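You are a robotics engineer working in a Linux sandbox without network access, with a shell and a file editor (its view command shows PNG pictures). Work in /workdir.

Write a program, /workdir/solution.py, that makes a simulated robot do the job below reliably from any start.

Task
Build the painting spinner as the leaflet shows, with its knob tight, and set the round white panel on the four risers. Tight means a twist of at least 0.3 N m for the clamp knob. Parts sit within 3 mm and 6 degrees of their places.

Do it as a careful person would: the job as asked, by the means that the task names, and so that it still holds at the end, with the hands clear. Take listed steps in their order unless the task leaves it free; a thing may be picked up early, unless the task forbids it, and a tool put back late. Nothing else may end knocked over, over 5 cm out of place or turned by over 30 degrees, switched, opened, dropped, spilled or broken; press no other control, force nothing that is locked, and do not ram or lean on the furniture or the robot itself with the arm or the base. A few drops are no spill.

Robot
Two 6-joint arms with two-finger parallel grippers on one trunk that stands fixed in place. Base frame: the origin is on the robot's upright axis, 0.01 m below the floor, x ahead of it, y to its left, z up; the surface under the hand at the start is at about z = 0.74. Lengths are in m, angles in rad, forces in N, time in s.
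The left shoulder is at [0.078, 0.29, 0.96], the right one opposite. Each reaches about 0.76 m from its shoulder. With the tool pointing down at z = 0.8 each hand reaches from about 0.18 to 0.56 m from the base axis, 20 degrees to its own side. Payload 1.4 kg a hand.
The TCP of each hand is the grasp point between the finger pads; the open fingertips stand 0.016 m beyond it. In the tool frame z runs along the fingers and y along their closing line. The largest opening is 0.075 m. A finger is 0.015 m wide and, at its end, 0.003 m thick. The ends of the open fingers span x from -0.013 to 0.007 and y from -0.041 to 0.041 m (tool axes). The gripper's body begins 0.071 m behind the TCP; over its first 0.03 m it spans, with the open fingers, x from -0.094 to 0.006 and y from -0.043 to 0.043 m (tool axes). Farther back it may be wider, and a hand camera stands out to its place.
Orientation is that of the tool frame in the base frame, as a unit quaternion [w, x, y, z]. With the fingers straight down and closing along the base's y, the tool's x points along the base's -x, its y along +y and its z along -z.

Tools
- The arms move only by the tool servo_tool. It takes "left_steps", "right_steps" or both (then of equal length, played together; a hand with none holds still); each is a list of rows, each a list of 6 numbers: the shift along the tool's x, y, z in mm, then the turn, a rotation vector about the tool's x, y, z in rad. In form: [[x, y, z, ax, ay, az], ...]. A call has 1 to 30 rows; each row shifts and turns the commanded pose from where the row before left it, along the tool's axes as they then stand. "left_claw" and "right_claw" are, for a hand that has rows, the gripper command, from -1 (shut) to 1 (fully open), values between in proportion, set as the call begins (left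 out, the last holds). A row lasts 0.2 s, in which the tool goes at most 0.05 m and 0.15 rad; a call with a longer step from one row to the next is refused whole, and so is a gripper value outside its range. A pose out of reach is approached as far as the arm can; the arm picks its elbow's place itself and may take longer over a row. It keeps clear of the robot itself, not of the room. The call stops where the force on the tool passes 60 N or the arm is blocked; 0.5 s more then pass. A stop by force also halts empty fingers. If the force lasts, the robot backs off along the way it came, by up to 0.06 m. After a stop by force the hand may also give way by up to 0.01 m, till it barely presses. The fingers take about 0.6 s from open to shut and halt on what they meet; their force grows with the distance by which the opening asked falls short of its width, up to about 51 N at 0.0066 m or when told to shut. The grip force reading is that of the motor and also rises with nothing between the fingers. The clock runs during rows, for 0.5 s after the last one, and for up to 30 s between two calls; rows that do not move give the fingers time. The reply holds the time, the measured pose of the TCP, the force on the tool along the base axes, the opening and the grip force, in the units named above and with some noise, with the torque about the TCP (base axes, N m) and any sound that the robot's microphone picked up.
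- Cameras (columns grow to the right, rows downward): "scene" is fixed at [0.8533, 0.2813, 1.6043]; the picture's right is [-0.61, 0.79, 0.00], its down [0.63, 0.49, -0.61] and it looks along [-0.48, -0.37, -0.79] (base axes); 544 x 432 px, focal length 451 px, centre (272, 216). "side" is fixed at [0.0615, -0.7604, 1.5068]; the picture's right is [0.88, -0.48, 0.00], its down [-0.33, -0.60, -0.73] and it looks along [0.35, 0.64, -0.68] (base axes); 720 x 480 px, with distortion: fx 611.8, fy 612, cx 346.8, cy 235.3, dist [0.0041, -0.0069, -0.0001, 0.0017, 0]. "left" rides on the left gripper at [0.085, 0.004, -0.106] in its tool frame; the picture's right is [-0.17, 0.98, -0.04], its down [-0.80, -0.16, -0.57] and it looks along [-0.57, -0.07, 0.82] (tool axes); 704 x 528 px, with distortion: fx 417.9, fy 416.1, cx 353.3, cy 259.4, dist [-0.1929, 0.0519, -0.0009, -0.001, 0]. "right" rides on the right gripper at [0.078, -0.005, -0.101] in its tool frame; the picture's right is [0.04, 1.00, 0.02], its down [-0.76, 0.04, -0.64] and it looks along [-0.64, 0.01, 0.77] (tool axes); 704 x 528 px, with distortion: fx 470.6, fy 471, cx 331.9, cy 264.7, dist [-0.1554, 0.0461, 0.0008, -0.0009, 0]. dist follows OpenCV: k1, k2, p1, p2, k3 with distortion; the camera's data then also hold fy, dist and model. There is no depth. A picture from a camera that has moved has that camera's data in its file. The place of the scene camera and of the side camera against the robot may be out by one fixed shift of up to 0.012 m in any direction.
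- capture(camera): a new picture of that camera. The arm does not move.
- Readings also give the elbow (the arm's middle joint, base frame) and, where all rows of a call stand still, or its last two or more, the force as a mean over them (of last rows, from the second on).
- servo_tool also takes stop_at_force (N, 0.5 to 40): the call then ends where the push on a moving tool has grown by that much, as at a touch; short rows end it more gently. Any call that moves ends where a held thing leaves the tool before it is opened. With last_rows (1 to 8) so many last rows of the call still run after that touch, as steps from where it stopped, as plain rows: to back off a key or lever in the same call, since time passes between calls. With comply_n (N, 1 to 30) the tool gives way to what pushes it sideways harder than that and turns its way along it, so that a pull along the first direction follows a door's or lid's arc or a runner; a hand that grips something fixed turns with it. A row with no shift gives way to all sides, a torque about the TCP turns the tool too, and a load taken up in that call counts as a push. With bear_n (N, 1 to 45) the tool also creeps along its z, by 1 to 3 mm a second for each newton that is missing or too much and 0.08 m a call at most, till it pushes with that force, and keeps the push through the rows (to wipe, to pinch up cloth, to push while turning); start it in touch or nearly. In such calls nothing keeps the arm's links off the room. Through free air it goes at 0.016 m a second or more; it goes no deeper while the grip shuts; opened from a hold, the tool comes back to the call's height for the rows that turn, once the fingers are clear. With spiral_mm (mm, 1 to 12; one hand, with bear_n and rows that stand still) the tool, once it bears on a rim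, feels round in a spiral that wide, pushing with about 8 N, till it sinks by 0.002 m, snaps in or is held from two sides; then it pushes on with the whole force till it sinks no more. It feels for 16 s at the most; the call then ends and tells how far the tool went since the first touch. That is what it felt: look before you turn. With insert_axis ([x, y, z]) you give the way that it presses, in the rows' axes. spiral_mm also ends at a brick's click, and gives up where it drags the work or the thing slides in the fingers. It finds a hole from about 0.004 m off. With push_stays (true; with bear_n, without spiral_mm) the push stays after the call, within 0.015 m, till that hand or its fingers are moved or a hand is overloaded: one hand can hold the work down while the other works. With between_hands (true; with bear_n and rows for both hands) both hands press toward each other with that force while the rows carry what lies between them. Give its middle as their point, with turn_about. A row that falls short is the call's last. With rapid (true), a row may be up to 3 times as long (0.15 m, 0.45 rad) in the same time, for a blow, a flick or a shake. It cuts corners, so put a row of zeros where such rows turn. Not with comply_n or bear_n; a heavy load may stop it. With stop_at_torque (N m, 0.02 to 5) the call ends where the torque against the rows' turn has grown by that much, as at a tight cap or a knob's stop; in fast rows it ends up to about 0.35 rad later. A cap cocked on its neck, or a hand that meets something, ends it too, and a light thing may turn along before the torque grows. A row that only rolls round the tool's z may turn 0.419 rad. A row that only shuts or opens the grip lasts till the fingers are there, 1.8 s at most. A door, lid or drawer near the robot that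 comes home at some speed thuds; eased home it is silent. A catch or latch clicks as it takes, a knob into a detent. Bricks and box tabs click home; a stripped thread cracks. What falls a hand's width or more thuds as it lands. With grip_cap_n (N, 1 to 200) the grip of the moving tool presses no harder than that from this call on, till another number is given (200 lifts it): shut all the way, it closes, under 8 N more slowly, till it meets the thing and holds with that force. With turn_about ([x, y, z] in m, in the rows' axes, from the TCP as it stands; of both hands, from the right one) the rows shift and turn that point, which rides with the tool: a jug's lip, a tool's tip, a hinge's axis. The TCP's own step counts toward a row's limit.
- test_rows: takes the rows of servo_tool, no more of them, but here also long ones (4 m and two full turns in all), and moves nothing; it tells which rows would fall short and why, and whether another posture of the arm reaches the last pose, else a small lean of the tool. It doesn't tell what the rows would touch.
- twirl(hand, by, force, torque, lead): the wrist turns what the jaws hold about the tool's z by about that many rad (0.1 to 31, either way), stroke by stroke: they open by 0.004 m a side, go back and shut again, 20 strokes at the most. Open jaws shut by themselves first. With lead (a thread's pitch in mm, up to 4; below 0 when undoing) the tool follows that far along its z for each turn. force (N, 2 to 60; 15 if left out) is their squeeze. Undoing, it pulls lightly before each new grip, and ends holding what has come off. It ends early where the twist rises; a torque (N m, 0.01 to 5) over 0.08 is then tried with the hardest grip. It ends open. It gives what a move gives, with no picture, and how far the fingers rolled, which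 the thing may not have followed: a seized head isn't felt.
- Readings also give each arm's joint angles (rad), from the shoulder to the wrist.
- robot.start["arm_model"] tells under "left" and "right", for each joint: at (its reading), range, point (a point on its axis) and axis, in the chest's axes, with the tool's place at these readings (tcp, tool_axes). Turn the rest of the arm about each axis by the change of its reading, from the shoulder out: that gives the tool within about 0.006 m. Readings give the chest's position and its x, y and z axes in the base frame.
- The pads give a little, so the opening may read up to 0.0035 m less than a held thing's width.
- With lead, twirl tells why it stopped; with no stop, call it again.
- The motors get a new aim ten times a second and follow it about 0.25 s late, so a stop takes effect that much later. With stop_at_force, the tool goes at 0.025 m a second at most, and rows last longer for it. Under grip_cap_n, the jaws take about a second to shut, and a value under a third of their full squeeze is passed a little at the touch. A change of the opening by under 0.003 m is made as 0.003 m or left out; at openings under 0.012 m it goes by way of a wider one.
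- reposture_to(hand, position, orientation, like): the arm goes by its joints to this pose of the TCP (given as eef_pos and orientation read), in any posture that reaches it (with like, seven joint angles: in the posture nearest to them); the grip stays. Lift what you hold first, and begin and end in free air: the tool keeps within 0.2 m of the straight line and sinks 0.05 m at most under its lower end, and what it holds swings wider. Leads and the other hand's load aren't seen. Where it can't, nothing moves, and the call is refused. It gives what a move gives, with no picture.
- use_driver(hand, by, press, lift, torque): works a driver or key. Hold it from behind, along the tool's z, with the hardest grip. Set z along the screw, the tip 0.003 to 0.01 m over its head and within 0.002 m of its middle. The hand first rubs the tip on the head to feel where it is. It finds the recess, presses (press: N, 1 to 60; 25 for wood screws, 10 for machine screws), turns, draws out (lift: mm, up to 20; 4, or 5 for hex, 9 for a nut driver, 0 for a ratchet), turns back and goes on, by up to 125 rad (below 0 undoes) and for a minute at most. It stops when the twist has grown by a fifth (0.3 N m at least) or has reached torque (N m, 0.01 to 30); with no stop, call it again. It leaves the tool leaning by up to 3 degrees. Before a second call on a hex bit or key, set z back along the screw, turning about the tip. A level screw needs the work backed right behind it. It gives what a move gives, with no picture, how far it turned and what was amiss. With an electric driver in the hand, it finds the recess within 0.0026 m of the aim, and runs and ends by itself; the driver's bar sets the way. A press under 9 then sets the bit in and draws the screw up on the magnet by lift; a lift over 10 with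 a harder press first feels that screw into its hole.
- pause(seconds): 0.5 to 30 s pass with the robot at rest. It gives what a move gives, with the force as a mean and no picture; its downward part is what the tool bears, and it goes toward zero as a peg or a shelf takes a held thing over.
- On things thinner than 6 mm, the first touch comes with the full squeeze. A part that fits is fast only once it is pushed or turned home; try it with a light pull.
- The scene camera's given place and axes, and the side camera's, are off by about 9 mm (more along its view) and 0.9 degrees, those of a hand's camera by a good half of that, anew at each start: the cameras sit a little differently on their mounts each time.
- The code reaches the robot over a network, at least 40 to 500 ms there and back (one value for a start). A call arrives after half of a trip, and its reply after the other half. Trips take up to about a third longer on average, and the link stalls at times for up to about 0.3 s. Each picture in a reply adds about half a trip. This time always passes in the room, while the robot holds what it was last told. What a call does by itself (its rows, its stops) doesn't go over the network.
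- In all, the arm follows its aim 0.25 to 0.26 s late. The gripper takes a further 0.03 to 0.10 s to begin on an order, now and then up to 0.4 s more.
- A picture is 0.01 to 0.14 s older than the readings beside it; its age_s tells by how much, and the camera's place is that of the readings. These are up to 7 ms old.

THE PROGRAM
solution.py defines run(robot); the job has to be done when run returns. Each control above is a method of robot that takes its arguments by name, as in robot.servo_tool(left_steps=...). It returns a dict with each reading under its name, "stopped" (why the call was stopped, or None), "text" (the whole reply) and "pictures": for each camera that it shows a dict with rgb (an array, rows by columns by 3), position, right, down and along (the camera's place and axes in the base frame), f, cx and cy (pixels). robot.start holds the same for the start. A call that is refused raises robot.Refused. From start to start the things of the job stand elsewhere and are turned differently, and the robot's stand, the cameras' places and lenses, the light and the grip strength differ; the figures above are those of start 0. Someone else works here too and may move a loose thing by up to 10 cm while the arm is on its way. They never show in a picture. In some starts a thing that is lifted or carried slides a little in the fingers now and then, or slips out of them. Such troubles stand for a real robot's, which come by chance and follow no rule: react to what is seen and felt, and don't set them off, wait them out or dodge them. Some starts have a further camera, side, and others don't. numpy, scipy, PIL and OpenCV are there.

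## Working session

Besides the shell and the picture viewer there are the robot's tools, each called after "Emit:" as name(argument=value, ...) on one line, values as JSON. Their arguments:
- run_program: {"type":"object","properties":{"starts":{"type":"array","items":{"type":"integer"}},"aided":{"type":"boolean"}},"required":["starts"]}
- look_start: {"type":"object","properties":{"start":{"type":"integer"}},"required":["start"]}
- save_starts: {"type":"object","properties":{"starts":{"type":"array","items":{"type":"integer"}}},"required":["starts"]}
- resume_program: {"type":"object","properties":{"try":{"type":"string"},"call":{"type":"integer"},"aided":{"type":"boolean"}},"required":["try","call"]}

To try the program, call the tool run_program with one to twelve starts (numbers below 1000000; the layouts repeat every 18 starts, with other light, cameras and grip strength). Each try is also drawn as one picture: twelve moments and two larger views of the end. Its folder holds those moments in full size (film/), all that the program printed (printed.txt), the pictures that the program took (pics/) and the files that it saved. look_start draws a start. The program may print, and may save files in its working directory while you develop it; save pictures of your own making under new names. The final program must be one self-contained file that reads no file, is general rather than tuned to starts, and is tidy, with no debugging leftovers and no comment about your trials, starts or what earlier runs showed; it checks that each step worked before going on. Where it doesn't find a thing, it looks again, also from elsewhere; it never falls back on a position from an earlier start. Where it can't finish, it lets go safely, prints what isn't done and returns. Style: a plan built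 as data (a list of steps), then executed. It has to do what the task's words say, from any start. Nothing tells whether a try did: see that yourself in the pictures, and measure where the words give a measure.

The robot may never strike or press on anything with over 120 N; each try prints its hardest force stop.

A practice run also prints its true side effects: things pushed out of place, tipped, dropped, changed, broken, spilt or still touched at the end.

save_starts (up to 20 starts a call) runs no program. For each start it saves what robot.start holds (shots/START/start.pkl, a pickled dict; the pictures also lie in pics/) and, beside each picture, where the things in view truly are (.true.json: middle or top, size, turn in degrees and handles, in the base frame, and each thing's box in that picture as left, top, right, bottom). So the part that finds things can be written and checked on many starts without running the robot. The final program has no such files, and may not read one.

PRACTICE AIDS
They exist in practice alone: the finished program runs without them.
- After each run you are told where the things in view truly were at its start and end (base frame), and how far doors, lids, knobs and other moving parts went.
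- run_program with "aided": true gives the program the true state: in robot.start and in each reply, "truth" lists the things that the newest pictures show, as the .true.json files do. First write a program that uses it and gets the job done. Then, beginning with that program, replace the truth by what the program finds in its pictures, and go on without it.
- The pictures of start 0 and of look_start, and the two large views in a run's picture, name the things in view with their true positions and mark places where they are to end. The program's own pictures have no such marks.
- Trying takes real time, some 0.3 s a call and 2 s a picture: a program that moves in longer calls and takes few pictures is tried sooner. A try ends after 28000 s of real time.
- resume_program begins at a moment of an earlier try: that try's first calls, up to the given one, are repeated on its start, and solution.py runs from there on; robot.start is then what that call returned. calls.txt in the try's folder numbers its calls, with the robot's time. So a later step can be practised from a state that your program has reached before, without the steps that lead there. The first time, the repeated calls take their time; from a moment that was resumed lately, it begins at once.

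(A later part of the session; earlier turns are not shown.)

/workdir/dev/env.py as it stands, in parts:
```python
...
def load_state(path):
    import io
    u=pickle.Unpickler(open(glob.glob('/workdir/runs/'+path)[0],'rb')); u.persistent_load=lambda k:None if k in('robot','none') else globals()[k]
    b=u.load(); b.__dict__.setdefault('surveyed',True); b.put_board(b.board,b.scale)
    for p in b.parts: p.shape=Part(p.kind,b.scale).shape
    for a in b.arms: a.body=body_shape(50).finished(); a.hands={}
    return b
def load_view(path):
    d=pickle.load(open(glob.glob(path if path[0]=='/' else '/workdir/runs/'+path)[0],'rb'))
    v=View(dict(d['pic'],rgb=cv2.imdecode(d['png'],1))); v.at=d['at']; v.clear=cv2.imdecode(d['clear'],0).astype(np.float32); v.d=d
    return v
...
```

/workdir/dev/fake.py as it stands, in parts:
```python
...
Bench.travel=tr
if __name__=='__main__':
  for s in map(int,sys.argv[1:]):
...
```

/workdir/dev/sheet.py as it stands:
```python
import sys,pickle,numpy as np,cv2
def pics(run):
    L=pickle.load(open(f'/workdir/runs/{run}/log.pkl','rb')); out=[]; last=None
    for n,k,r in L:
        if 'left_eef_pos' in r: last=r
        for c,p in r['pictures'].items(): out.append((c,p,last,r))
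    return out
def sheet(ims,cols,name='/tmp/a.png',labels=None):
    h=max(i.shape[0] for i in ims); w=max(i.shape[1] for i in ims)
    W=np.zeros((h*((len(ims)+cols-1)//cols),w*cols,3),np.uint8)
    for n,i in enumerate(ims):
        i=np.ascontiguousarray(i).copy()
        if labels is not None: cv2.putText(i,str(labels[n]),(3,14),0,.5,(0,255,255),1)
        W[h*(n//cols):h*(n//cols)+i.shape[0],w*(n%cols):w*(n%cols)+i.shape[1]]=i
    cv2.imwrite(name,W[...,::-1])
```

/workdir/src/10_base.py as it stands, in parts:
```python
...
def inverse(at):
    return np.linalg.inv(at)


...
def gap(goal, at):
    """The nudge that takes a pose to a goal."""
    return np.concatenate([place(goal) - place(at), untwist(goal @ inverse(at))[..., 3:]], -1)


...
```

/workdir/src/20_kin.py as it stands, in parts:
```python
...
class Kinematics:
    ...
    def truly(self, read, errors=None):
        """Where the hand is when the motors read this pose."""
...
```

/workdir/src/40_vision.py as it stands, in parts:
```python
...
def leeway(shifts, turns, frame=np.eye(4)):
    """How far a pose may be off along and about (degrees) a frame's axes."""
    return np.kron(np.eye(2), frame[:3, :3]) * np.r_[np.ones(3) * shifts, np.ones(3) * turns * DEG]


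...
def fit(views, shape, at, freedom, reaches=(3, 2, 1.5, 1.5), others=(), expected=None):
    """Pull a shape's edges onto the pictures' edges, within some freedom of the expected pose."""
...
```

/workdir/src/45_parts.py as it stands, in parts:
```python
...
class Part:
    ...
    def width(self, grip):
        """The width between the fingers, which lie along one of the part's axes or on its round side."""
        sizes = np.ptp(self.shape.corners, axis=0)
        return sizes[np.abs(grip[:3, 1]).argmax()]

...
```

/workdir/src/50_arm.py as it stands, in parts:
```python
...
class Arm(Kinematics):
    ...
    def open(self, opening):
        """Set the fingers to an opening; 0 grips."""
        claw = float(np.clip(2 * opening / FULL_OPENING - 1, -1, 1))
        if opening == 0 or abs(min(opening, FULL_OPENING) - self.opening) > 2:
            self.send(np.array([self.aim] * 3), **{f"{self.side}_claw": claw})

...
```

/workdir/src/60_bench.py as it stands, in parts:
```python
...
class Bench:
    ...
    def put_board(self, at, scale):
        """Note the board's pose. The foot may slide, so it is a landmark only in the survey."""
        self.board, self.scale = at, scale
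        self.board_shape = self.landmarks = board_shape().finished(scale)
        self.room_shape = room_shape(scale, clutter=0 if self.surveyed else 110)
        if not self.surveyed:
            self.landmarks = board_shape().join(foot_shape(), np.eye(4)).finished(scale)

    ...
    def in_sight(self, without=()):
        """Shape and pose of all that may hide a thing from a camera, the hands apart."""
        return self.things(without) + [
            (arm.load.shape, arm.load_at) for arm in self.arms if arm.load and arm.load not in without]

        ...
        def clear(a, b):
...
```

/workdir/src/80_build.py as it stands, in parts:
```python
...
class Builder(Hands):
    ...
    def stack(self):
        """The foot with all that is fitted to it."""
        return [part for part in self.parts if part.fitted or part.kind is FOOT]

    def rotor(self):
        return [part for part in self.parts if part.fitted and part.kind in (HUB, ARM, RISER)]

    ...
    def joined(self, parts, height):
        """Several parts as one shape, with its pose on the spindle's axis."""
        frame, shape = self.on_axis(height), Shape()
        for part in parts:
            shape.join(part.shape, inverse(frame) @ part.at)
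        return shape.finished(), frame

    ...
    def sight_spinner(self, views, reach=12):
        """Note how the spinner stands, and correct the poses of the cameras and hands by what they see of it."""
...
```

```bash
cd /workdir; for s in 108 109 112 113 114 117; do echo == $s; grep -a "blocked\|wiggled" runs/026_start$s/trace.txt | sed 's/  */ /g; s/ fo(.*//; s/ t[0-9]* / /' | cut -c1-90; done
```

```text
== 108
181 blocked [ 0.02 0.28 30.19] sh(465 -159 841 y142 t1)
182 wiggled [-0.9 0.32 22.3 ] [ 0.1 -1.2 -0.8] sh(464 -158 830 y142 t1)
297 blocked [-1.48 -0.77 10.92] ar(464 -160 869 y150 t180)
298 wiggled [-1.15 -0.88 10.96] [ 0.6 0.7 11.6] ar(464 -160 869 y149 t180)
312 blocked [-0.22 -0.61 4.09] ar(465 -158 862 y151 t180)
313 wiggled [-0.12 -0.12 4.22] [-1. 1.3 11.9] ar(465 -158 862 y150 t180)
== 109
147 blocked [ 0.6 0.62 30.14] sh(405 -87 823 y93 t1)
148 wiggled [ 0.03 0.97 25.48] [ 1.6 -0.9 -0.5] sh(404 -86 816 y93 t1)
249 blocked [-0.23 -0.55 4.16] ar(406 -87 845 y170 t180)
250 wiggled [-0.25 1.16 -0.39] [-0.9 0.3 2.9] ar(406 -86 838 y170 t180)
250 blocked [-0.25 1.16 -0.39] ar(406 -86 838 y170 t180)
251 wiggled [-0.45 0.77 -0.4 ] [0.7 1.3 3.4] ar(406 -87 838 y170 t180)
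== 112
75 blocked [-0.41 -0.33 58.23] co(525 -84 827 y165 t2)
76 wiggled [-0.57 -0.3 49.86] [-1.1 1.4 -0.4] co(525 -84 816 y165 t1)
318 blocked [-0.93 0.75 0.5 ] ar(525 -85 842 y-111 t179)
319 wiggled [0.08 1.02 0.19] [ 1.6 0.2 -0.5] ar(526 -84 842 y-112 t179)
350 blocked [-1.68 -0.28 9.23] wa(527 -86 857 y88 t2)
361 blocked [ 4.43 -4.3 9.07] wa(533 -88 858 y88 t2)
362 wiggled [ 5.78 -4.87 9.25] [-0.3 0.4 7.3] wa(534 -89 859 y88 t3)
374 blocked [ 5.07 -4.18 8.84] wa(535 -89 859 y88 t3)
375 wiggled [ 3.99 -3.33 9.16] [1.3 0.4 7.3] wa(534 -88 859 y88 t3)
== 113
249 blocked [ 0.61 -0.19 12.13] ar(546 -47 856 y160 t179)
250 wiggled [ 0.81 0.01 12.25] [-1.1 0. 6.3] ar(546 -47 856 y159 t179)
265 blocked [0.93 0.42 3.07] ar(546 -47 849 y160 t180)
266 wiggled [ 0.44 -0.17 2.62] [-1.3 0.4 8. ] ar(546 -47 849 y160 t179)
312 blocked [0.08 0.35 4.17] ar(547 -46 849 y159 t179)
313 wiggled [0.3 0.76 2.75] [-1.6 1.4 8.4] ar(546 -47 849 y158 t177)
== 114
175 blocked [ 0.34 0.64 30.4 ] sh(457 -153 826 y-123 t2)
176 wiggled [-0.2 0.49 24.45] [ 1.5 -1.9 0.2] sh(457 -152 818 y-123 t1)
279 blocked [-0.25 0.27 -0.19] ar(459 -152 841 y-30 t179)
280 wiggled [-0.06 0.59 -0.1 ] [-1.1 0.4 3.7] ar(459 -153 841 y-31 t179)
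== 117
306 blocked [-0.27 -0.92 11.33] ar(505 -166 869 y150 t180)
307 wiggled [-0.06 -0.92 11.36] [-2. 1.9 11.4] ar(505 -166 869 y150 t179)
319 blocked [-1. -0.51 4.96] ar(505 -165 862 y150 t180)
320 wiggled [0.05 0.77 0.59] [1.7 0.4 0.7] ar(506 -165 855 y150 t179)
320 blocked [0.05 0.77 0.59] ar(506 -165 855 y150 t179)
321 wiggled [0.27 0.96 0.22] [-1.2 0.3 -1.9] ar(506 -165 855 y150 t179)
592 blocked [6.29 1.41 4.23] ri(592 -229 882 y-172 t3)
593 wiggled [6.19 2.01 3.78] [-1.3 0.7 9. ] ri(592 -227 882 y-172 t2)
```

```bash
cd /workdir; W=200 dev/tr 026_start112 323 395 "gripped\|spot\| foot \|tie"; W=200 dev/tr 026_start117 578 598 "gripped\|spot\| foot \|tie"
```

```text
323 rotor .57 1527 [.27 -.12 1.28 -.06 -.02 -.29] hu(526 -84 826 y68 t0)
323 fit#41 seated spinner arm sc .61 n566 [516.3 -78.4 843.8] tilt 179.9 [.06 -.27 -.22 .08 -.05 -.01] ['ar(526 -84 840 y-112 t180)']
323 CHECKPOINT lay the other arm across it, notch down wall 824 cpu 118
323 take washer left 3.44 lean 39.99 40.00
327 fit#42 confirm washer sc .46 n99 [476.8 193.5 755.3] tilt .0 [.2 -2.22 -0.] [.24]
335 fit#43 held washer sc .56 n63 [476.8 192.7 779.5] tilt .4 [.07 .01 .22 .02 .01 -.01]
341 rotor .43 1317 [.57 -.39 -.01 -.08 -.04 .07] hu(526 -84 826 y68 t0)
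341 fit#44 held washer sc .57 n69 [517.8 -73. 880.6] tilt 1.7 [2.51 .53 -3.51 -.26 1.58 .23]
347 hover [.2 -.29 14.35] 9.80 wa(528 -86 861 y88 t1) fo(525 -84 779 y-91 t0)
348 sink 10.68 0 [-1.41 .12 11.25] [1. -.5 5.1]
349 sink 7.18 0 [-1.59 -.08 10.04] [-2.1 1.7 1.8]
350 sink 3.68 .16 [-1.68 -.28 9.23] [-2.5 1.8 8.4]
350 blocked [-1.68 -.28 9.23] wa(527 -86 857 y88 t2) fo(525 -84 779 y-91 t0)
353 rotor .43 1290 [-.31 -.84 .84 -.05 -.02 -.09] hu(525 -84 826 y68 t0)
353 fit#45 held washer sc .56 n80 [517.9 -78. 878.1] tilt .3 [-1.31 .07 1.93 -.22 -.34 .2]
357 hover [.26 -.15 14.62] 9.80 wa(529 -83 862 y88 t1) fo(525 -84 779 y-91 t0)
358 sink 10.87 0 [.55 .05 11.71] [-.5 -.6 .3]
359 sink 7.37 0 [2.34 -.59 9.81] [-.2 .2 1.4]
360 sink 3.87 .40 [3.33 -2.01 9.55] [-.4 .6 3.5]
361 sink .37 2.08 [4.43 -4.3 9.07] [.5 .2 5.1]
361 blocked [4.43 -4.3 9.07] wa(533 -88 858 y88 t2) fo(525 -84 779 y-91 t0)
362 wiggled [5.78 -4.87 9.25] [-.3 .4 7.3] wa(534 -89 859 y88 t3) fo(525 -84 779 y-91 t0)
365 rotor .37 1297 [.57 -.31 -.06 -.06 .07 .23] hu(525 -84 826 y68 t0)
365 fit#46 held washer sc .54 n81 [518.1 -76.5 878.9] tilt .5 [-.68 -.2 1.06 -.01 .18 .01]
370 hover [-.68 -.02 11.75] 9.80 wa(529 -83 859 y88 t1) fo(525 -84 779 y-91 t0)
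371 sink 8.88 0 [1.51 -.3 10.73] [-.3 1.3 2.2]
372 sink 5.38 .32 [3.25 -1.57 10.27] [1.8 -1.2 3.5]
373 sink 1.88 1.36 [4.58 -3.34 9.46] [-.8 -.3 5.4]
374 sink -1.62 2.88 [5.07 -4.18 8.84] [-.8 1.2 7.]
374 blocked [5.07 -4.18 8.84] wa(535 -89 859 y88 t3) fo(525 -84 779 y-91 t0)
375 wiggled [3.99 -3.33 9.16] [1.3 .4 7.3] wa(534 -88 859 y88 t3) fo(525 -84 779 y-91 t0)
378 rotor .44 1298 [-.25 -.48 .27 -.14 .01 -.2] hu(526 -84 826 y68 t0)
378 fit#47 held washer sc .52 n81 [521.2 -76.3 881.9] tilt .3 [.41 .06 -.58 .01 .53 -.01]
384 hover [-.43 -1.24 14.88] 9.80 wa(526 -82 861 y88 t1) fo(525 -84 779 y-91 t0)
385 sink 11.04 0 [-.77 -.34 12.34] [-.2 .1 .6]
386 sink 7.54 0 [.44 -.36 9.18] [-2. .2 1.]
387 sink 4.04 .00 [.58 -.47 5.93] [-.5 -1.3 1.8]
388 sink 1.54 .00 [1.5 -1.35 5.24] [1.3 .2 4.7]
389 sink -.96 2.08 [1.19 -1.46 4.78] [-3.1 1.7 2.7]
390 sink -3.46 .48 [1.19 -2.03 3.79] [-3. 2.6 6.1]
395 rotor .55 1186 [-1.65 -1.26 1.12 -.01 -.09 -.63] hu(525 -84 826 y68 t0)
395 fit#48 seated washer sc .49 n168 [516.4 -76.9 853.6] tilt .4 [-.93 -.36 1.23 -.42 .07 0.] ['wa(525 -84 848 y87 t0)']
395 CHECKPOINT put the washer on the stud wall 1056 cpu 130
395 fetch clamp knob plan_detour 9.61
395 take clamp knob left 9.61 lean 39.99 40.00
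582 rotor .43 915 [-3.03 -2.7 1.19 .04 -.14 -.76] hu(504 -165 841 y-38 t0)
582 fit#70 held riser sc .49 n74 [589.5 -232.1 911.2] tilt .6 [-.39 0. .7 -.07 .38 .04]
586 hover [-.51 -.08 14.44] 10.89 ri(585 -232 890 y-173 t0) fo(505 -165 793 y-87 t0)
587 sink 11.07 0 [.59 -.57 13.22] [.6 .1 .5]
588 sink 7.57 .00 [1.11 0 10.69] [-.1 .3 1.]
589 sink 4.07 .00 [1.62 -.01 8.54] [0. -.6 1.5]
590 sink .57 .00 [3.16 .95 6.36] [.3 .3 4.2]
591 sink -2.93 1.44 [5.38 .64 4.94] [.1 .6 5.8]
592 sink -6.43 2.72 [6.29 1.41 4.23] [-.7 .6 7.4]
592 blocked [6.29 1.41 4.23] ri(592 -229 882 y-172 t3) fo(505 -165 793 y-87 t0)
593 wiggled [6.19 2.01 3.78] [-1.3 .7 9.] ri(592 -227 882 y-172 t2) fo(505 -165 793 y-87 t0)
596 rotor .42 899 [-2.93 -2.56 .92 .09 -.03 4.04] hu(504 -164 841 y-34 t0)
596 fit#71 held riser sc .50 n74 [587.2 -231.8 910.1] tilt .3 [.1 0. -.16 .04 .04 -.03]
```

```bash
cd /workdir; grep -a "^34[01] " runs/026_start112/trace.txt | sed 's/  */ /g' | cut -c1-170; cd dev; cat v.py; python v.py 026_start112 340 341; cat ../src/40_vision.py
```

```text
340 t630 view l sc 0.73 n63 chg 0.9 0.29 trim 0.7 0.25 s0.9799
341 t630 view r sc 0.73 n143 chg 0.4 0.20 trim 0.2 0.18 s0.9799
341 t630 foot 0.68 180 [0.96 1.6 0.04]
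341 t630 rotor 0.43 1317 [ 0.57 -0.39 -0.01 -0.08 -0.04 0.07] hu(526 -84 826 y68 t0)
341 t630 tie left 0.24 600 [ 0.38 0.65 0.48 -0.12 0.09 -0.01]
341 t630 tie right 0.61 1053 [ 0.36 -0.17 -0.2 0.16 0.07 0.08]
341 t630 fit#44 held washer sc 0.57 n69 [517.8 -73. 880.6] tilt 1.7 [ 2.51 0.53 -3.51 -0.26 1.58 0.23]
"""v.py RUN call... : full views with the believed parts drawn -> /tmp/a.png"""
import sys; sys.path.insert(0,'/workdir/dev')
exec(open('/workdir/dev/env.py').read())
K={k.name:k for k in list(globals().values()) if isinstance(k,Kind)}
ims=[]
for c in sys.argv[2:]:
    plain=c.endswith('p'); c=int(c.rstrip('p'))
    v=load_view('%s/views/%04d.pkl'%(sys.argv[1],c)); s=v.d['scale']; items=[(board_shape().finished(s),v.d['board'])]
    for n,at,held in v.d['parts']:
        if held: at=v.at@inverse(v.d['lens'])@inverse(v.d['grip'])
        if at is not None: items.append((Part(K[n],s).shape,at,(255,0,0) if held else (0,255,0)))
    im=show(v,[] if plain else items)[::-1,::-1].copy(); cv2.putText(im,str(c),(5,20),0,.7,(255,255,0),2); ims.append(im)
while len(ims)%2 and len(ims)>1: ims.append(0*ims[0])
cv2.imwrite('/tmp/a.png',np.vstack([np.hstack(ims[i:i+2]) for i in range(0,len(ims),2)])[...,::-1])

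# ---------------------------------------------------------------- vision

def sample(image, pixels):
    """The image's values between its pixels."""
    flat = pixels.reshape(-1, 2).astype(np.float32)
    rows = np.resize(flat, (len(flat) // 1024 + 1, 1024, 2))
    values = cv2.remap(image, rows, None, cv2.INTER_LINEAR)
    return values.reshape(-1, *image.shape[2:])[:len(flat)].reshape(pixels.shape[:-1] + image.shape[2:])


def blur(image, sigma):
    return cv2.GaussianBlur(image, (0, 0), sigma)


def ramp(values, zero, one):
    return np.clip((values - zero) / (one - zero), 0, 1)


class View:
    """A picture, and the pose of the camera that took it."""

    def __init__(self, picture):
        self.focal = np.array([picture["f"], picture.get("fy", picture["f"])])
        self.centre = np.array([picture["cx"], picture["cy"]])
        self.dist = np.array(picture.get("dist", np.zeros(5)), float)
        at = pose(np.array(picture["position"]) * 1000)
        at[:3, :3] = np.array([picture["right"], picture["down"], picture["along"]]).T
        self.at = twist(untwist(at))
        self.image = blur(np.asarray(picture["rgb"], np.float32), .7)
        self.clear = np.zeros(self.image.shape[:2], np.float32)
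        self.clear[4:-4, 4:-4] = 1
        self.hues = self.image / (self.image.sum(2, keepdims=True) + 12)
        across, down = (cv2.Sobel(self.image, -1, *order) / 8 for order in ((1, 0), (0, 1)))
        a, b, c = dot(across, across), dot(across, down), dot(down, down)
        self.grain = float(np.sqrt(8 * np.percentile(a + c, 30) + 4))
        crest = cv2.dilate(a + c, np.ones((3, 3))) + self.grain ** 2
        self.slants = np.dstack([a - c, 2 * b]) / crest[..., None]
        self.soft_slants = blur(self.slants, 1.3)
        self.arm = self.read = self.tints = None

    def pixels(self, points):
        """Where points in the camera's frame show."""
        flat = np.clip(points[..., :2] / np.maximum(points[..., 2:], 1), -1.6, 1.6)
        square = dot(flat, flat)[..., None]
        k1, k2, p1, p2 = self.dist[:4]
        bent = (flat * (1 + square * (k1 + k2 * square)) + (square + 2 * flat ** 2) * [p2, p1]
                + 2 * flat[..., :1] * flat[..., 1:] * [p1, p2])
        return bent * self.focal + self.centre

    def project(self, points):
        return self.pixels(carry(inverse(self.at), points))

    def shows(self, pixels):
        return sample(self.clear, pixels) > .99

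    def mask(self, shape, at):
        """Leave out the part of the picture that this shape covers."""
        covered = np.zeros(self.clear.shape, np.uint8)
        shares = np.linspace(0, 1, 7)[:, None, None, None]
        for corners in shape.solids:
            points = (corners + shares * (corners[:, None] - corners)).reshape(-1, 3)
            points = carry(inverse(self.at) @ at, points)
            points = points[points[:, 2] > 25]
            if len(points) > 2:
                cv2.fillConvexPoly(covered, cv2.convexHull(self.pixels(points).round().astype(np.int32)), 1)
        self.clear[cv2.dilate(covered, np.ones((7, 7))) > 0] = 0

    def outline(self, shape, at, others=()):
        """The shape's edge points in sight, their pixels and the edges' normals there."""
        eye = place(self.at)[None]
        points, runs = shape.outline(carry(inverse(at), eye)[0])
        world = carry(at, points)
        pixels = self.project(world)
        seen = self.shows(pixels)
        for other, where in others:
            sight = unit(world - eye)
            near = seen & (norm(np.cross(sight, place(where) - eye), axis=1) < other.size + 2)
            if near.any():
                back = inverse(where)
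                seen[near] = ~other.hides(carry(back, world[near] - 3 * sight[near]), carry(back, eye)[0], .5)
        runs = unit(self.project(carry(at, points[seen] + .1 * runs[seen])) - pixels[seen])
        return points[seen], pixels[seen], runs[:, ::-1] * [1, -1]

    def edges(self, pixels, normals, reach):
        """The nearest edge along each normal, and how distinct it is (0 to 1)."""
        offsets = span(reach + 1, .5)
        line = pixels[:, None] + offsets[:, None] * normals[:, None]
        aside = normals[:, None, ::-1] * [1, -1]
        colours = sum(sample(self.image, line + step * aside) for step in (-1, 0, 1)) / 3
        change, offsets = norm(colours[:, 2:] - colours[:, :-2], axis=2), offsets[2:-2]
        before, here, after = change[:, :-2], change[:, 1:-1], change[:, 2:]
        distinct = here ** 2 / (here ** 2 + self.grain ** 2)
        merit = (here > before) * (here >= after) * here / (here + 2 * self.grain) * np.exp(-(offsets / reach) ** 2)
        best = np.arange(len(pixels)), merit.argmax(1)
        offset = offsets[best[1]] + .25 * (before - after)[best] / np.minimum((before - 2 * here + after)[best], -1e-6)
        found = merit[best] > 0
        return pixels + np.where(found, offset, 0)[:, None] * normals, found * distinct[best]

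    def agreement(self, pixels, normals, slants=None):
        """How well the picture's edges run as these do, from -1 to 1."""
        doubled = np.c_[normals[:, 0] ** 2 - normals[:, 1] ** 2, 2 * normals[:, 0] * normals[:, 1]]
        return np.einsum("...ij,ij->...i", sample(self.slants if slants is None else slants, pixels), doubled)


def leeway(shifts, turns, frame=np.eye(4)):
    """How far a pose may be off along and about (degrees) a frame's axes."""
    return np.kron(np.eye(2), frame[:3, :3]) * np.r_[np.ones(3) * shifts, np.ones(3) * turns * DEG]


@dataclass
class Fit:
    at: np.ndarray
    score: float  # mean agreement of the edges in sight
    count: int  # number of edge points in sight
    witnesses: int  # number of pictures that agree
    certainty: np.ndarray  # information on a nudge of the pose

    @property
    def evidence(self):
        """The score, less what a few points may reach by chance."""
        return self.score - 2.5 / np.sqrt(self.count + 1)


def fit(views, shape, at, freedom, reaches=(3, 2, 1.5, 1.5), others=(), expected=None):
    """Pull a shape's edges onto the pictures' edges, within some freedom of the expected pose."""
    expected = at if expected is None else expected
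    prior = np.linalg.inv(freedom @ freedom.T + 1e-10 * np.eye(6))
    small = np.array([.01] * 3 + [1e-4] * 3)
    for reach in reaches:
        matches = []
        for view in views:
            points, pixels, normals = view.outline(shape, at, others)
            matches.append((view, points, normals, *view.edges(pixels, normals, reach)))
        for _ in range(3):
            trials = nudged(at, np.vstack([np.zeros(6), np.diag(small)]))
            certainty, pull = np.zeros((6, 6)), prior @ gap(expected, at)
            for view, points, normals, found, distinct in matches:
                misses = dot(view.project(carry(trials, points)) - found, normals)
                slopes = (misses[1:] - misses[0]) / small[:, None]
                weighted = slopes * distinct / (1 + (misses[0] * 2.5 / reach) ** 2) ** 2
                certainty += weighted @ slopes.T
                pull -= weighted @ misses[0]
            at = nudged(at, np.linalg.solve(certainty + prior, pull))
    marks = [view.agreement(*view.outline(shape, at, others)[1:]) for view in views]
    count, witnesses = sum(map(len, marks)), sum(mark.sum() > .2 * len(mark) + 8 for mark in marks)
    return Fit(at, float(sum(map(np.sum, marks)) / (count + 5)), count, witnesses, certainty)


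def best_fit(views, shape, guesses, freedom, others=(), reaches=(6, 4, 3, 2, 1.5)):
    """The best of the fits that start from several guesses; the first guess is preferred a little."""
    fits = [fit(views, shape, guess, freedom, reaches, others) for guess in guesses]
    return max(fits, key=lambda found: found.evidence + .02 * (found is fits[0]))


def scan(views, shape, poses, shifts, others=()):
    """Each pose under the shift that suits the pictures best, the best first."""
    results = []
    for at in poses:
        total, count = np.zeros(len(shifts)), 20
        for view in views:
            _, pixels, normals = view.outline(shape, at, others)
            moves = view.project(place(at) + shifts) - view.project(place(at)[None])
            total += view.agreement(pixels[::2] + moves[:, None], normals[::2], view.soft_slants).sum(1)
            count += len(pixels) / 2
        results.append((total.max() / count, pose(shifts[total.argmax()]) @ at))
    return [at for _, at in sorted(results, key=lambda result: -result[0])]


def blueness(view):
    return view.hues[..., 2] - view.hues[..., 0]


def spot_foot(views, height):
    """The likeliest place of the blue foot, and how much it stands out."""
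    spots = grid(np.arange(250, 750, 8), np.arange(-450, 350, 8), [height])
    ring = level(np.arange(12) * np.pi / 6)
    merit = np.zeros(len(spots))
    for view in views:
        inner, outer = (view.project(spots[:, None] + radius * ring) for radius in (40, 105))
        blue = blueness(view)
        step = sample(blue, inner) - np.percentile(sample(blue, outer), 75, axis=1)[:, None]
        merit += (np.clip(step / .15, -1, 1) * view.shows(inner)).mean(1).clip(0)
    return spots[merit.argmax()], merit.max()


def spot_board(view, at, scale, freedom):
    """The board's rough pose by its colours: bluer than the table, and less blue than its foot."""
    share = np.linspace(0, 1, 30)[:, None]
    top = grid(*zip(BOARD_LOW[:2], BOARD_HIGH[:2]), [0])[[0, 1, 3, 2]]
    sides = list(zip(top, np.roll(top, -1, 0)))
    ring = level(np.arange(50) * np.pi / 25)
    rim = scale * np.vstack([a + share * (b - a) for a, b in sides] + [FOOT_RADIUS * ring + 6 * Z])
    out = np.vstack([np.cross(Z, unit(b - a)) + 0 * share for a, b in sides] + [ring])
    blue, random = blur(blueness(view), 1.5), np.random.default_rng(0)
    mean, spread = np.zeros(6), np.eye(6)
    for apart in np.geomspace(30, 3, 12):
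        draws = random.multivariate_normal(mean, spread, 500)
        poses = nudged(at, draws @ freedom.T)
        inner, outer = (view.project(carry(poses, rim + sign * apart * out)) for sign in (-1, 1))
        step = np.tanh((sample(blue, inner) - sample(blue, outer)) / .08)
        merit = (step * (view.shows(inner) & view.shows(outer))).sum(1) - .3 * dot(draws, draws)
        best = draws[np.argsort(-merit)[:50]]
        mean, spread = best.mean(0), .75 * np.cov(best.T) + .25 * spread
    return nudged(at, freedom @ mean)


def fit_fingers(view, opening, tool):
    """The camera's pose on its gripper, from the outline of the fingers."""
    shape = hand_shape(opening)
    shape.faces = []
    shifts = grid(span(12, 1), span(12, 1), span(20, 1)) @ view.at[:3, :3].T
    points, _, normals = view.outline(shape, tool)
    dark = cv2.erode(view.image.max(2), np.ones((5, 5))) < 100
    pixels = view.project(carry(tool, points[::2]) + shifts[:, None])
    merit = view.agreement(pixels, normals[::2], blur(view.slants * dark[..., None], 2)).sum(1)
    found = fit([view], shape, pose(shifts[merit.argmax()]) @ tool, leeway(5, .5), (5, 4, 3, 2, 2, 1.5))
    return inverse(found.at) @ view.at
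```

View /tmp/a.png

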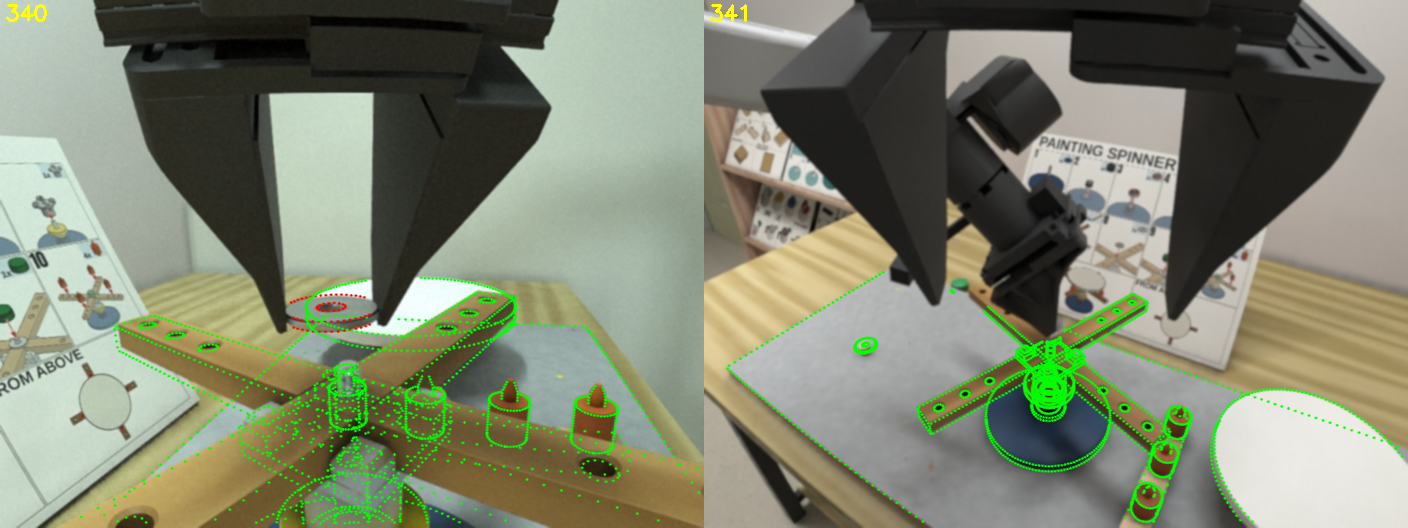

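```bash
cd /workdir; grep -a "^58[12] \|^59[56] " runs/026_start117/trace.txt | sed 's/  */ /g' | cut -c1-170; W=200 dev/tr 026_start117 597 625 "gripped\|spot\|tie"; cd dev; python v.py 026_start117 581 582
```

```text
581 t1080 view r sc 0.79 n43 chg 0.3 0.12 trim 0.2 0.10 s0.9896
582 t1080 view l sc 0.66 n108 chg 0.9 0.53 trim 0.8 0.51 s0.9896
582 t1080 foot 0.55 12 [-0.43 -2.47 0.02]
582 t1080 rotor 0.43 915 [-3.03 -2.7 1.19 0.04 -0.14 -0.76] hu(504 -165 841 y-38 t0)
582 t1080 tie right 0.07 120 [-0.47 -0.04 0.27 -0.05 -0.06 -0.04]
582 t1080 tie left 0.24 1041 [-0.51 -0.22 1.01 -0.47 -0.09 -0.51]
582 t1080 fit#70 held riser sc 0.49 n74 [ 589.5 -232.1 911.2] tilt 0.6 [-0.39 0. 0.7 -0.07 0.38 0.04]
595 t1100 view r sc 0.77 n41 chg 0.1 0.11 trim 0.1 0.10 s0.9896
596 t1100 view l sc 0.65 n108 chg 0.8 0.50 trim 0.7 0.47 s0.9896
596 t1100 foot 0.48 20 [-0.33 3.6 -0.02]
596 t1100 rotor 0.42 899 [-2.93 -2.56 0.92 0.09 -0.03 4.04] hu(504 -164 841 y-34 t0)
596 t1100 tie right 0.07 109 [ 0.08 -0.05 -0.01 0. -0.01 0.05]
596 t1100 tie left 0.29 1022 [-0.78 -0.3 0.92 -0.62 -0.39 -0.49]
596 t1100 fit#71 held riser sc 0.50 n74 [ 587.2 -231.8 910.1] tilt 0.3 [ 0.1 0. -0.16 0.04 0.04 -0.03]
600 hover [-.27 .62 14.29] 10.89 ri(590 -224 890 y-168 t0) fo(505 -165 793 y-87 t0)
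601 sink 10.98 0 [.33 .41 11.88] [.7 .9 .6]
602 sink 7.48 0 [1.14 -.19 8.16] [.9 .1 .4]
603 sink 3.98 0 [.96 .09 4.18] [-1. -.3 .8]
604 sink .48 0 [1.17 .28 2.09] [-1. 1.1 .9]
605 sink -2.02 .00 [1.68 .46 -.52] [-1.7 -.2 .8]
609 foot .29 9 [-.37 -.14 0.]
609 rotor .45 1023 [-3.12 -1.5 1.85 .17 -.24 -.16] hu(504 -164 841 y-35 t0)
609 fit#72 seated riser sc .47 n182 [592. -227.6 881.9] tilt .3 [.31 .01 1.68 -.15 .28 0.] ['ri(592 -223 876 y-168 t0)']
609 CHECKPOINT set riser 3 in its arm's middle hole wall 2005 cpu 143
609 spin -30.00 right .26
614 foot .36 19 [-2.64 3.34 .01]
614 rotor .45 541 [-.06 1.06 .31 0. .1 -.03] hu(504 -164 841 y-35 t0)
```

View /tmp/a.png

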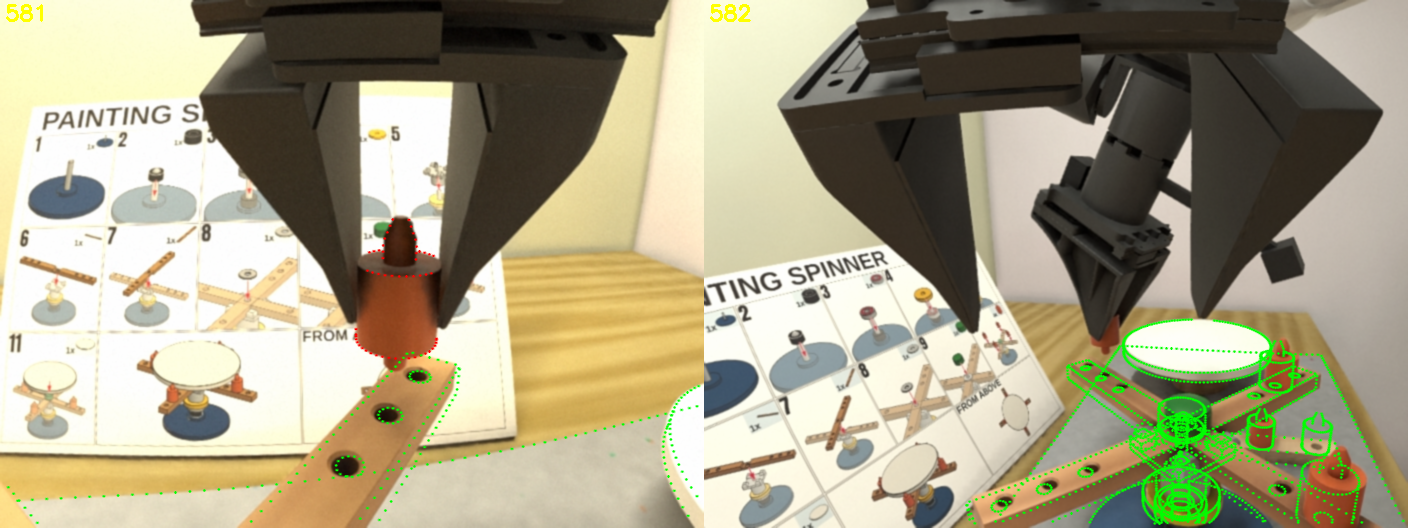

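```bash
cd /workdir/dev; sed -n '1,/^def checkpoint/p' harness.py | cut -c1-260; sed -n 1,40p env.py | cut -c1-260
```

```text
# ================================================================ development harness
import pickle as _pk, time as _tm, os as _os, traceback as _tb
np.set_printoptions(precision=2,suppress=True,linewidth=220)
class _D: calls=0; t=0; n=0; truth={}; f=None; last=None; bench=None; w0=_tm.time()
def trace(*a):
    if _D.f is None: _D.f=open('trace.txt','a')
    print('%d t%.0f'%(_D.calls,_D.t),*[('%.2f'%x if isinstance(x,float) else str(x).replace('\n','')) for x in a],file=_D.f,flush=True)
def _show(v,items,z=1):
    im=cv2.resize(v.image.clip(0,255).astype(np.uint8),None,fx=z,fy=z,interpolation=cv2.INTER_CUBIC)
    for it in items:
        for u in v.outline(*it)[1]: cv2.circle(im,tuple(np.round(((u+.5)*z-.5)*16).astype(int).tolist()),11,(0,255,0),-1,cv2.LINE_AA,4)
    return im
def trace_view(b,v,f,g):
    _D.bench=b
    trace('view',v.arm.side[0],'sc %.2f n%d'%(f.score,f.count),'chg %.1f %.2f'%(norm(g[:3]),norm(g[3:])/DEG),'trim %.1f %.2f'%(norm(v.arm.trim[:3]),norm(v.arm.trim[3:])/DEG),'s%.4f'%b.scale)
    if not hasattr(v,'call'): v.call=_D.calls; v.pic=_D.pic
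    _os.makedirs('views',exist_ok=True)
    _pk.dump(dict(pic={k:x for k,x in v.pic.items() if k!='rgb'},png=cv2.imencode('.png',v.pic['rgb'])[1],at=v.at,clear=cv2.imencode('.png',v.clear.astype(np.uint8))[1],board=b.board,scale=b.scale,side=v.arm.side,lens=v.arm.lens,read=v.read,grip=v.arm.grip,par
def trace_fit(tag,views,part,f,*more):
    _D.n+=1; _os.makedirs('fits',exist_ok=True)
    trace('fit#%d'%_D.n,tag,part.kind.name,'sc %.2f n%d'%(f.score,f.count),place(f.at).round(1),'tilt %.1f'%(tilt(f.at)/DEG),*[np.array(m).T.ravel() for m in more])
    v=views[-1]; p=place(f.at); z=float(np.clip(260/(2*min(part.shape.size*1.5+8,130)*v.focal[0]/norm(place(v.at)-p)),.37,4)); u=v.project(p[None])[0]
    im=cv2.getRectSubPix(_show(v,[(part.shape,f.at)],z),(260,260),tuple((np.clip(u,130/z,np.maximum(130/z,np.array(v.image.shape[1::-1])-130/z))*z).tolist()))[::-1,::-1].copy()
    cv2.putText(im,'%d c%d %s %.2f'%(_D.n,_D.calls,tag,f.score),(3,14),0,.5,(0,255,255),1); cv2.imwrite('fits/%03d.jpg'%_D.n,im[...,::-1])
def true_of(word,at=None):
    ts=[t for t in _D.last.get('truth',[]) if word in t['name']]
    if at is not None: ts=sorted(ts,key=lambda t:norm(np.array(t['centre'])*1e3-place(at))+abs(t['tilt']-tilt(at)/DEG)*(word=='arm'))[:1]
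    return ' '.join('%s(%.0f %.0f %.0f y%.0f t%d)'%(word[:2],*np.array(t['centre'])*1e3,t['yaw'],t['tilt']) for t in ts)
class _Pk(_pk.Pickler):
    def persistent_id(s,o):
        if isinstance(o,_Robot): return 'robot'
        if isinstance(o,View): return 'none'
        if isinstance(o,Kind) or (isinstance(o,type) and globals().get(o.__name__) is o and o is not Rotation): return [k for k,v in globals().items() if v is o][0]
def checkpoint(b,tag=''):
import glob,pickle,os,sys,time
sys.path.insert(0,'/workdir/dev')
for _f in sorted(glob.glob('/workdir/src/[1-8]*.py')): exec(compile(open(_f).read(),_f,'exec'))
from truths import truth,STARTS
from sheet import sheet
np.set_printoptions(precision=2,suppress=True,linewidth=200)
def start(s): return pickle.load(open(f'/workdir/shots/{s}/start.pkl','rb'))
def toolpose(r,h):
    w,x,y,z=r[h+'_orientation']; return pose(np.array(r[h+'_eef_pos'])*1e3,Rotation.from_quat([x,y,z,w]).as_rotvec())
def show(v,items,z=1,mask=False):
    im=v.image*(.6+.4*v.clear[...,None]) +(1-v.clear[...,None])*[0,0,50] if mask else v.image
    im=cv2.resize(im.clip(0,255).astype(np.uint8),None,fx=z,fy=z,interpolation=cv2.INTER_CUBIC)
    for it in items:
        for u in v.outline(it[0],it[1])[1]: cv2.circle(im,tuple(np.round(((u+.5)*z-.5)*16).astype(int)),11,it[2] if len(it)>2 else (0,255,0),-1,cv2.LINE_AA,4)
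    return im
def zoom(v,items,p,mm=50,size=240):
    z=float(np.clip(size/(2*mm*v.focal[0]/norm(place(v.at)-p)),.5,6)); u=v.project(np.array(p)[None])[0]
    return cv2.getRectSubPix(show(v,items,z),(size,size),tuple(np.clip(u,0,[v.image.shape[1]-1,v.image.shape[0]-1])*z))[::-1,::-1]
def trace(*a): print(*a)
def trace_view(b,v,f,g): print(v.arm.side[0],'sc %.2f n%d'%(f.score,f.count),'chg %.1f %.2f'%(norm(g[:3]),norm(g[3:])/DEG),'trim %.1f %.2f'%(norm(v.arm.trim[:3]),norm(v.arm.trim[3:])/DEG),'s%.4f'%b.scale,place(b.board).round(1))
def load_state(path):
    import io
    u=pickle.Unpickler(open(glob.glob('/workdir/runs/'+path)[0],'rb')); u.persistent_load=lambda k:None if k in('robot','none') else globals()[k]
    b=u.load(); b.__dict__.setdefault('surveyed',True); b.put_board(b.board,b.scale)
    for p in b.parts: p.shape=Part(p.kind,b.scale).shape
    for a in b.arms: a.body=body_shape(50).finished(); a.hands={}
    return b
def load_view(path):
    d=pickle.load(open(glob.glob(path if path[0]=='/' else '/workdir/runs/'+path)[0],'rb'))
    v=View(dict(d['pic'],rgb=cv2.imdecode(d['png'],1))); v.at=d['at']; v.clear=cv2.imdecode(d['clear'],0).astype(np.float32); v.d=d
    return v
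def why(b,a,p,tool,op=None):
    poses=np.concatenate([raised(tool,[3,8]),backed(raised(tool,3),[20,APPROACH])]); h=a.hand(op or min(75,p.width+SPREAD)); read=a.reading(poses)
    wrist=carry(poses@inverse(read),a.bones(a.joints(read))[:,-3:])
    for n,s,at in [('board',b.board_shape,b.board),('room',b.room_shape,b.board)]+[(q.kind.name,q.shape,q.at) for q in b.parts if q is not p and q.at is not None]:
        g=h.apart(poses,s,at); w=s.distance(carry(inverse(at),wrist)).min(1)-42
        if min(g.min(),w.min())<8: print('  ',n,g,w)
    print('   trunk',h.apart(read,b.TRUNK,np.eye(4)))
SURVEYS=[1,3,6,8,9,12,13,14,16,25]
def survey_of(s,run='013',redo=False):
```

```bash
cd /workdir/dev; cat > t_tie.py <<'EOF'
exec(open('/workdir/dev/env.py').read())
import re
LOG=[]
def trace(*a): LOG.append(a)
def trace_fit(*a): LOG.append(a)
def true_of(*a): return ''
def cases(run):
    L=open(f'/workdir/runs/{run}/trace.txt',errors='ignore').read().split('\n')
    st=sorted(int(f[:-4]) for f in os.listdir(f'/workdir/runs/{run}/states'))
    for i,l in enumerate(L):
        if ' held ' in l and 'fit#' in l and '  tie' in L[i-1]:
            c=int(l.split()[0]); hov=next((m for m in L[i:i+3] if ' hover ' in m),'')
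            yield c,max(s for s in st if s<c),hov
def setup(run,c,s):
    b=load_state(f'{run}/states/{s}.pkl'); vs=[load_view(f'{run}/views/{k:04d}.pkl') for k in (c-1,c)]
    b.put_board(vs[1].d['board'],vs[1].d['scale'])
    for a in b.arms: a.load=None
    for v in vs[::-1]:
        a=[a for a in b.arms if a.side==v.d['side']][0]; v.arm=a; a.read=v.read=v.d['read']; a.trim=gap(v.at@inverse(a.lens),a.truly(a.read))
        for p,(n,at,held) in zip(b.parts,v.d['parts']):
            p.at=at
            if held: a.load=p; a.grip=v.d['grip']; a.opening=p.width(a.grip)
    return b,vs
if __name__=='__main__':
  for run in sys.argv[1:]:
    out=[]
    for c,s,hov in cases(run):
        b,vs=setup(run,c,s); LOG.clear()
        if not b.rotor(): continue
        b.sight_spinner(vs)
        (shape, frame), others = b.joined(b.stack(), 80), b.in_sight(b.stack())
        sc=[fit([v],shape,frame,leeway(1,1),(),others) for v in vs]
        out.append('%d%s:%.0f/%.0f'%(c,vs[0].arm.load.kind.name.split()[-1][:2],sc[0].score*100,sc[1].score*100))
    print(run,*out)
EOF
OMP_NUM_THREADS=1 python t_tie.py 026_start1{08,09,12,13,14,17}
```

```text
Traceback (most recent call last):
  File "/workdir/dev/t_tie.py", line 32, in <module>
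    sc=[fit([v],shape,frame,leeway(1,1),(),others) for v in vs]
        ~~~^^^^^^^^^^^^^^^^^^^^^^^^^^^^^^^^^^^^^^^
  File "/workdir/src/40_vision.py", line 147, in fit
    return Fit(at, float(sum(map(np.sum, marks)) / (count + 5)), count, witnesses, certainty)
                                                                                   ^^^^^^^^^
UnboundLocalError: cannot access local variable 'certainty' where it is not associated with a value
```

```bash
cd /workdir/dev; sed -i 's/leeway(1,1),(),others/leeway(.001,.001),(1,),others/' t_tie.py; time OMP_NUM_THREADS=1 python t_tie.py 026_start1{08,09,12,13,14,17}
```

```text
026_start108 258ar:64/55 289ar:67/56 301ar:66/56 334wa:55/58 384kn:59/57 520ri:63/58 551ri:67/58 582ri:44/43 624ri:52/56
026_start109 208ar:66/53 239ar:59/51 272wa:19/59 334kn:53/50 466ri:56/55 501ri:57/62 532ri:59/51 563ri:23/54
026_start112 271ar:70/54 307ar:73/56 341wa:24/61 353wa:21/62 365wa:16/61 378wa:26/61 452kn:57/56 645ri:55/58 675ri:58/55 718ri:14/56 751ri:6/57
026_start113 209ar:71/55 242ar:41/51 253ar:60/51 302ar:39/51 334wa:29/58 384kn:53/57 691ri:48/58 725ri:54/57 769ri:20/58 812ri:36/60
026_start114 234ar:76/55 267ar:68/55 304wa:58/57 334kn:56/59 490ri:60/59 520ri:74/59 555ri:63/59 585ri:56/58
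026_start117 267ar:70/55 298ar:66/56 310ar:61/56 341wa:55/59 371kn:55/57 514ri:59/60 548ri:72/58 582ri:9/26 596ri:7/29 641ri:5/58
real	1m27.690s
user	1m27.459s
sys	0m0.172s
```

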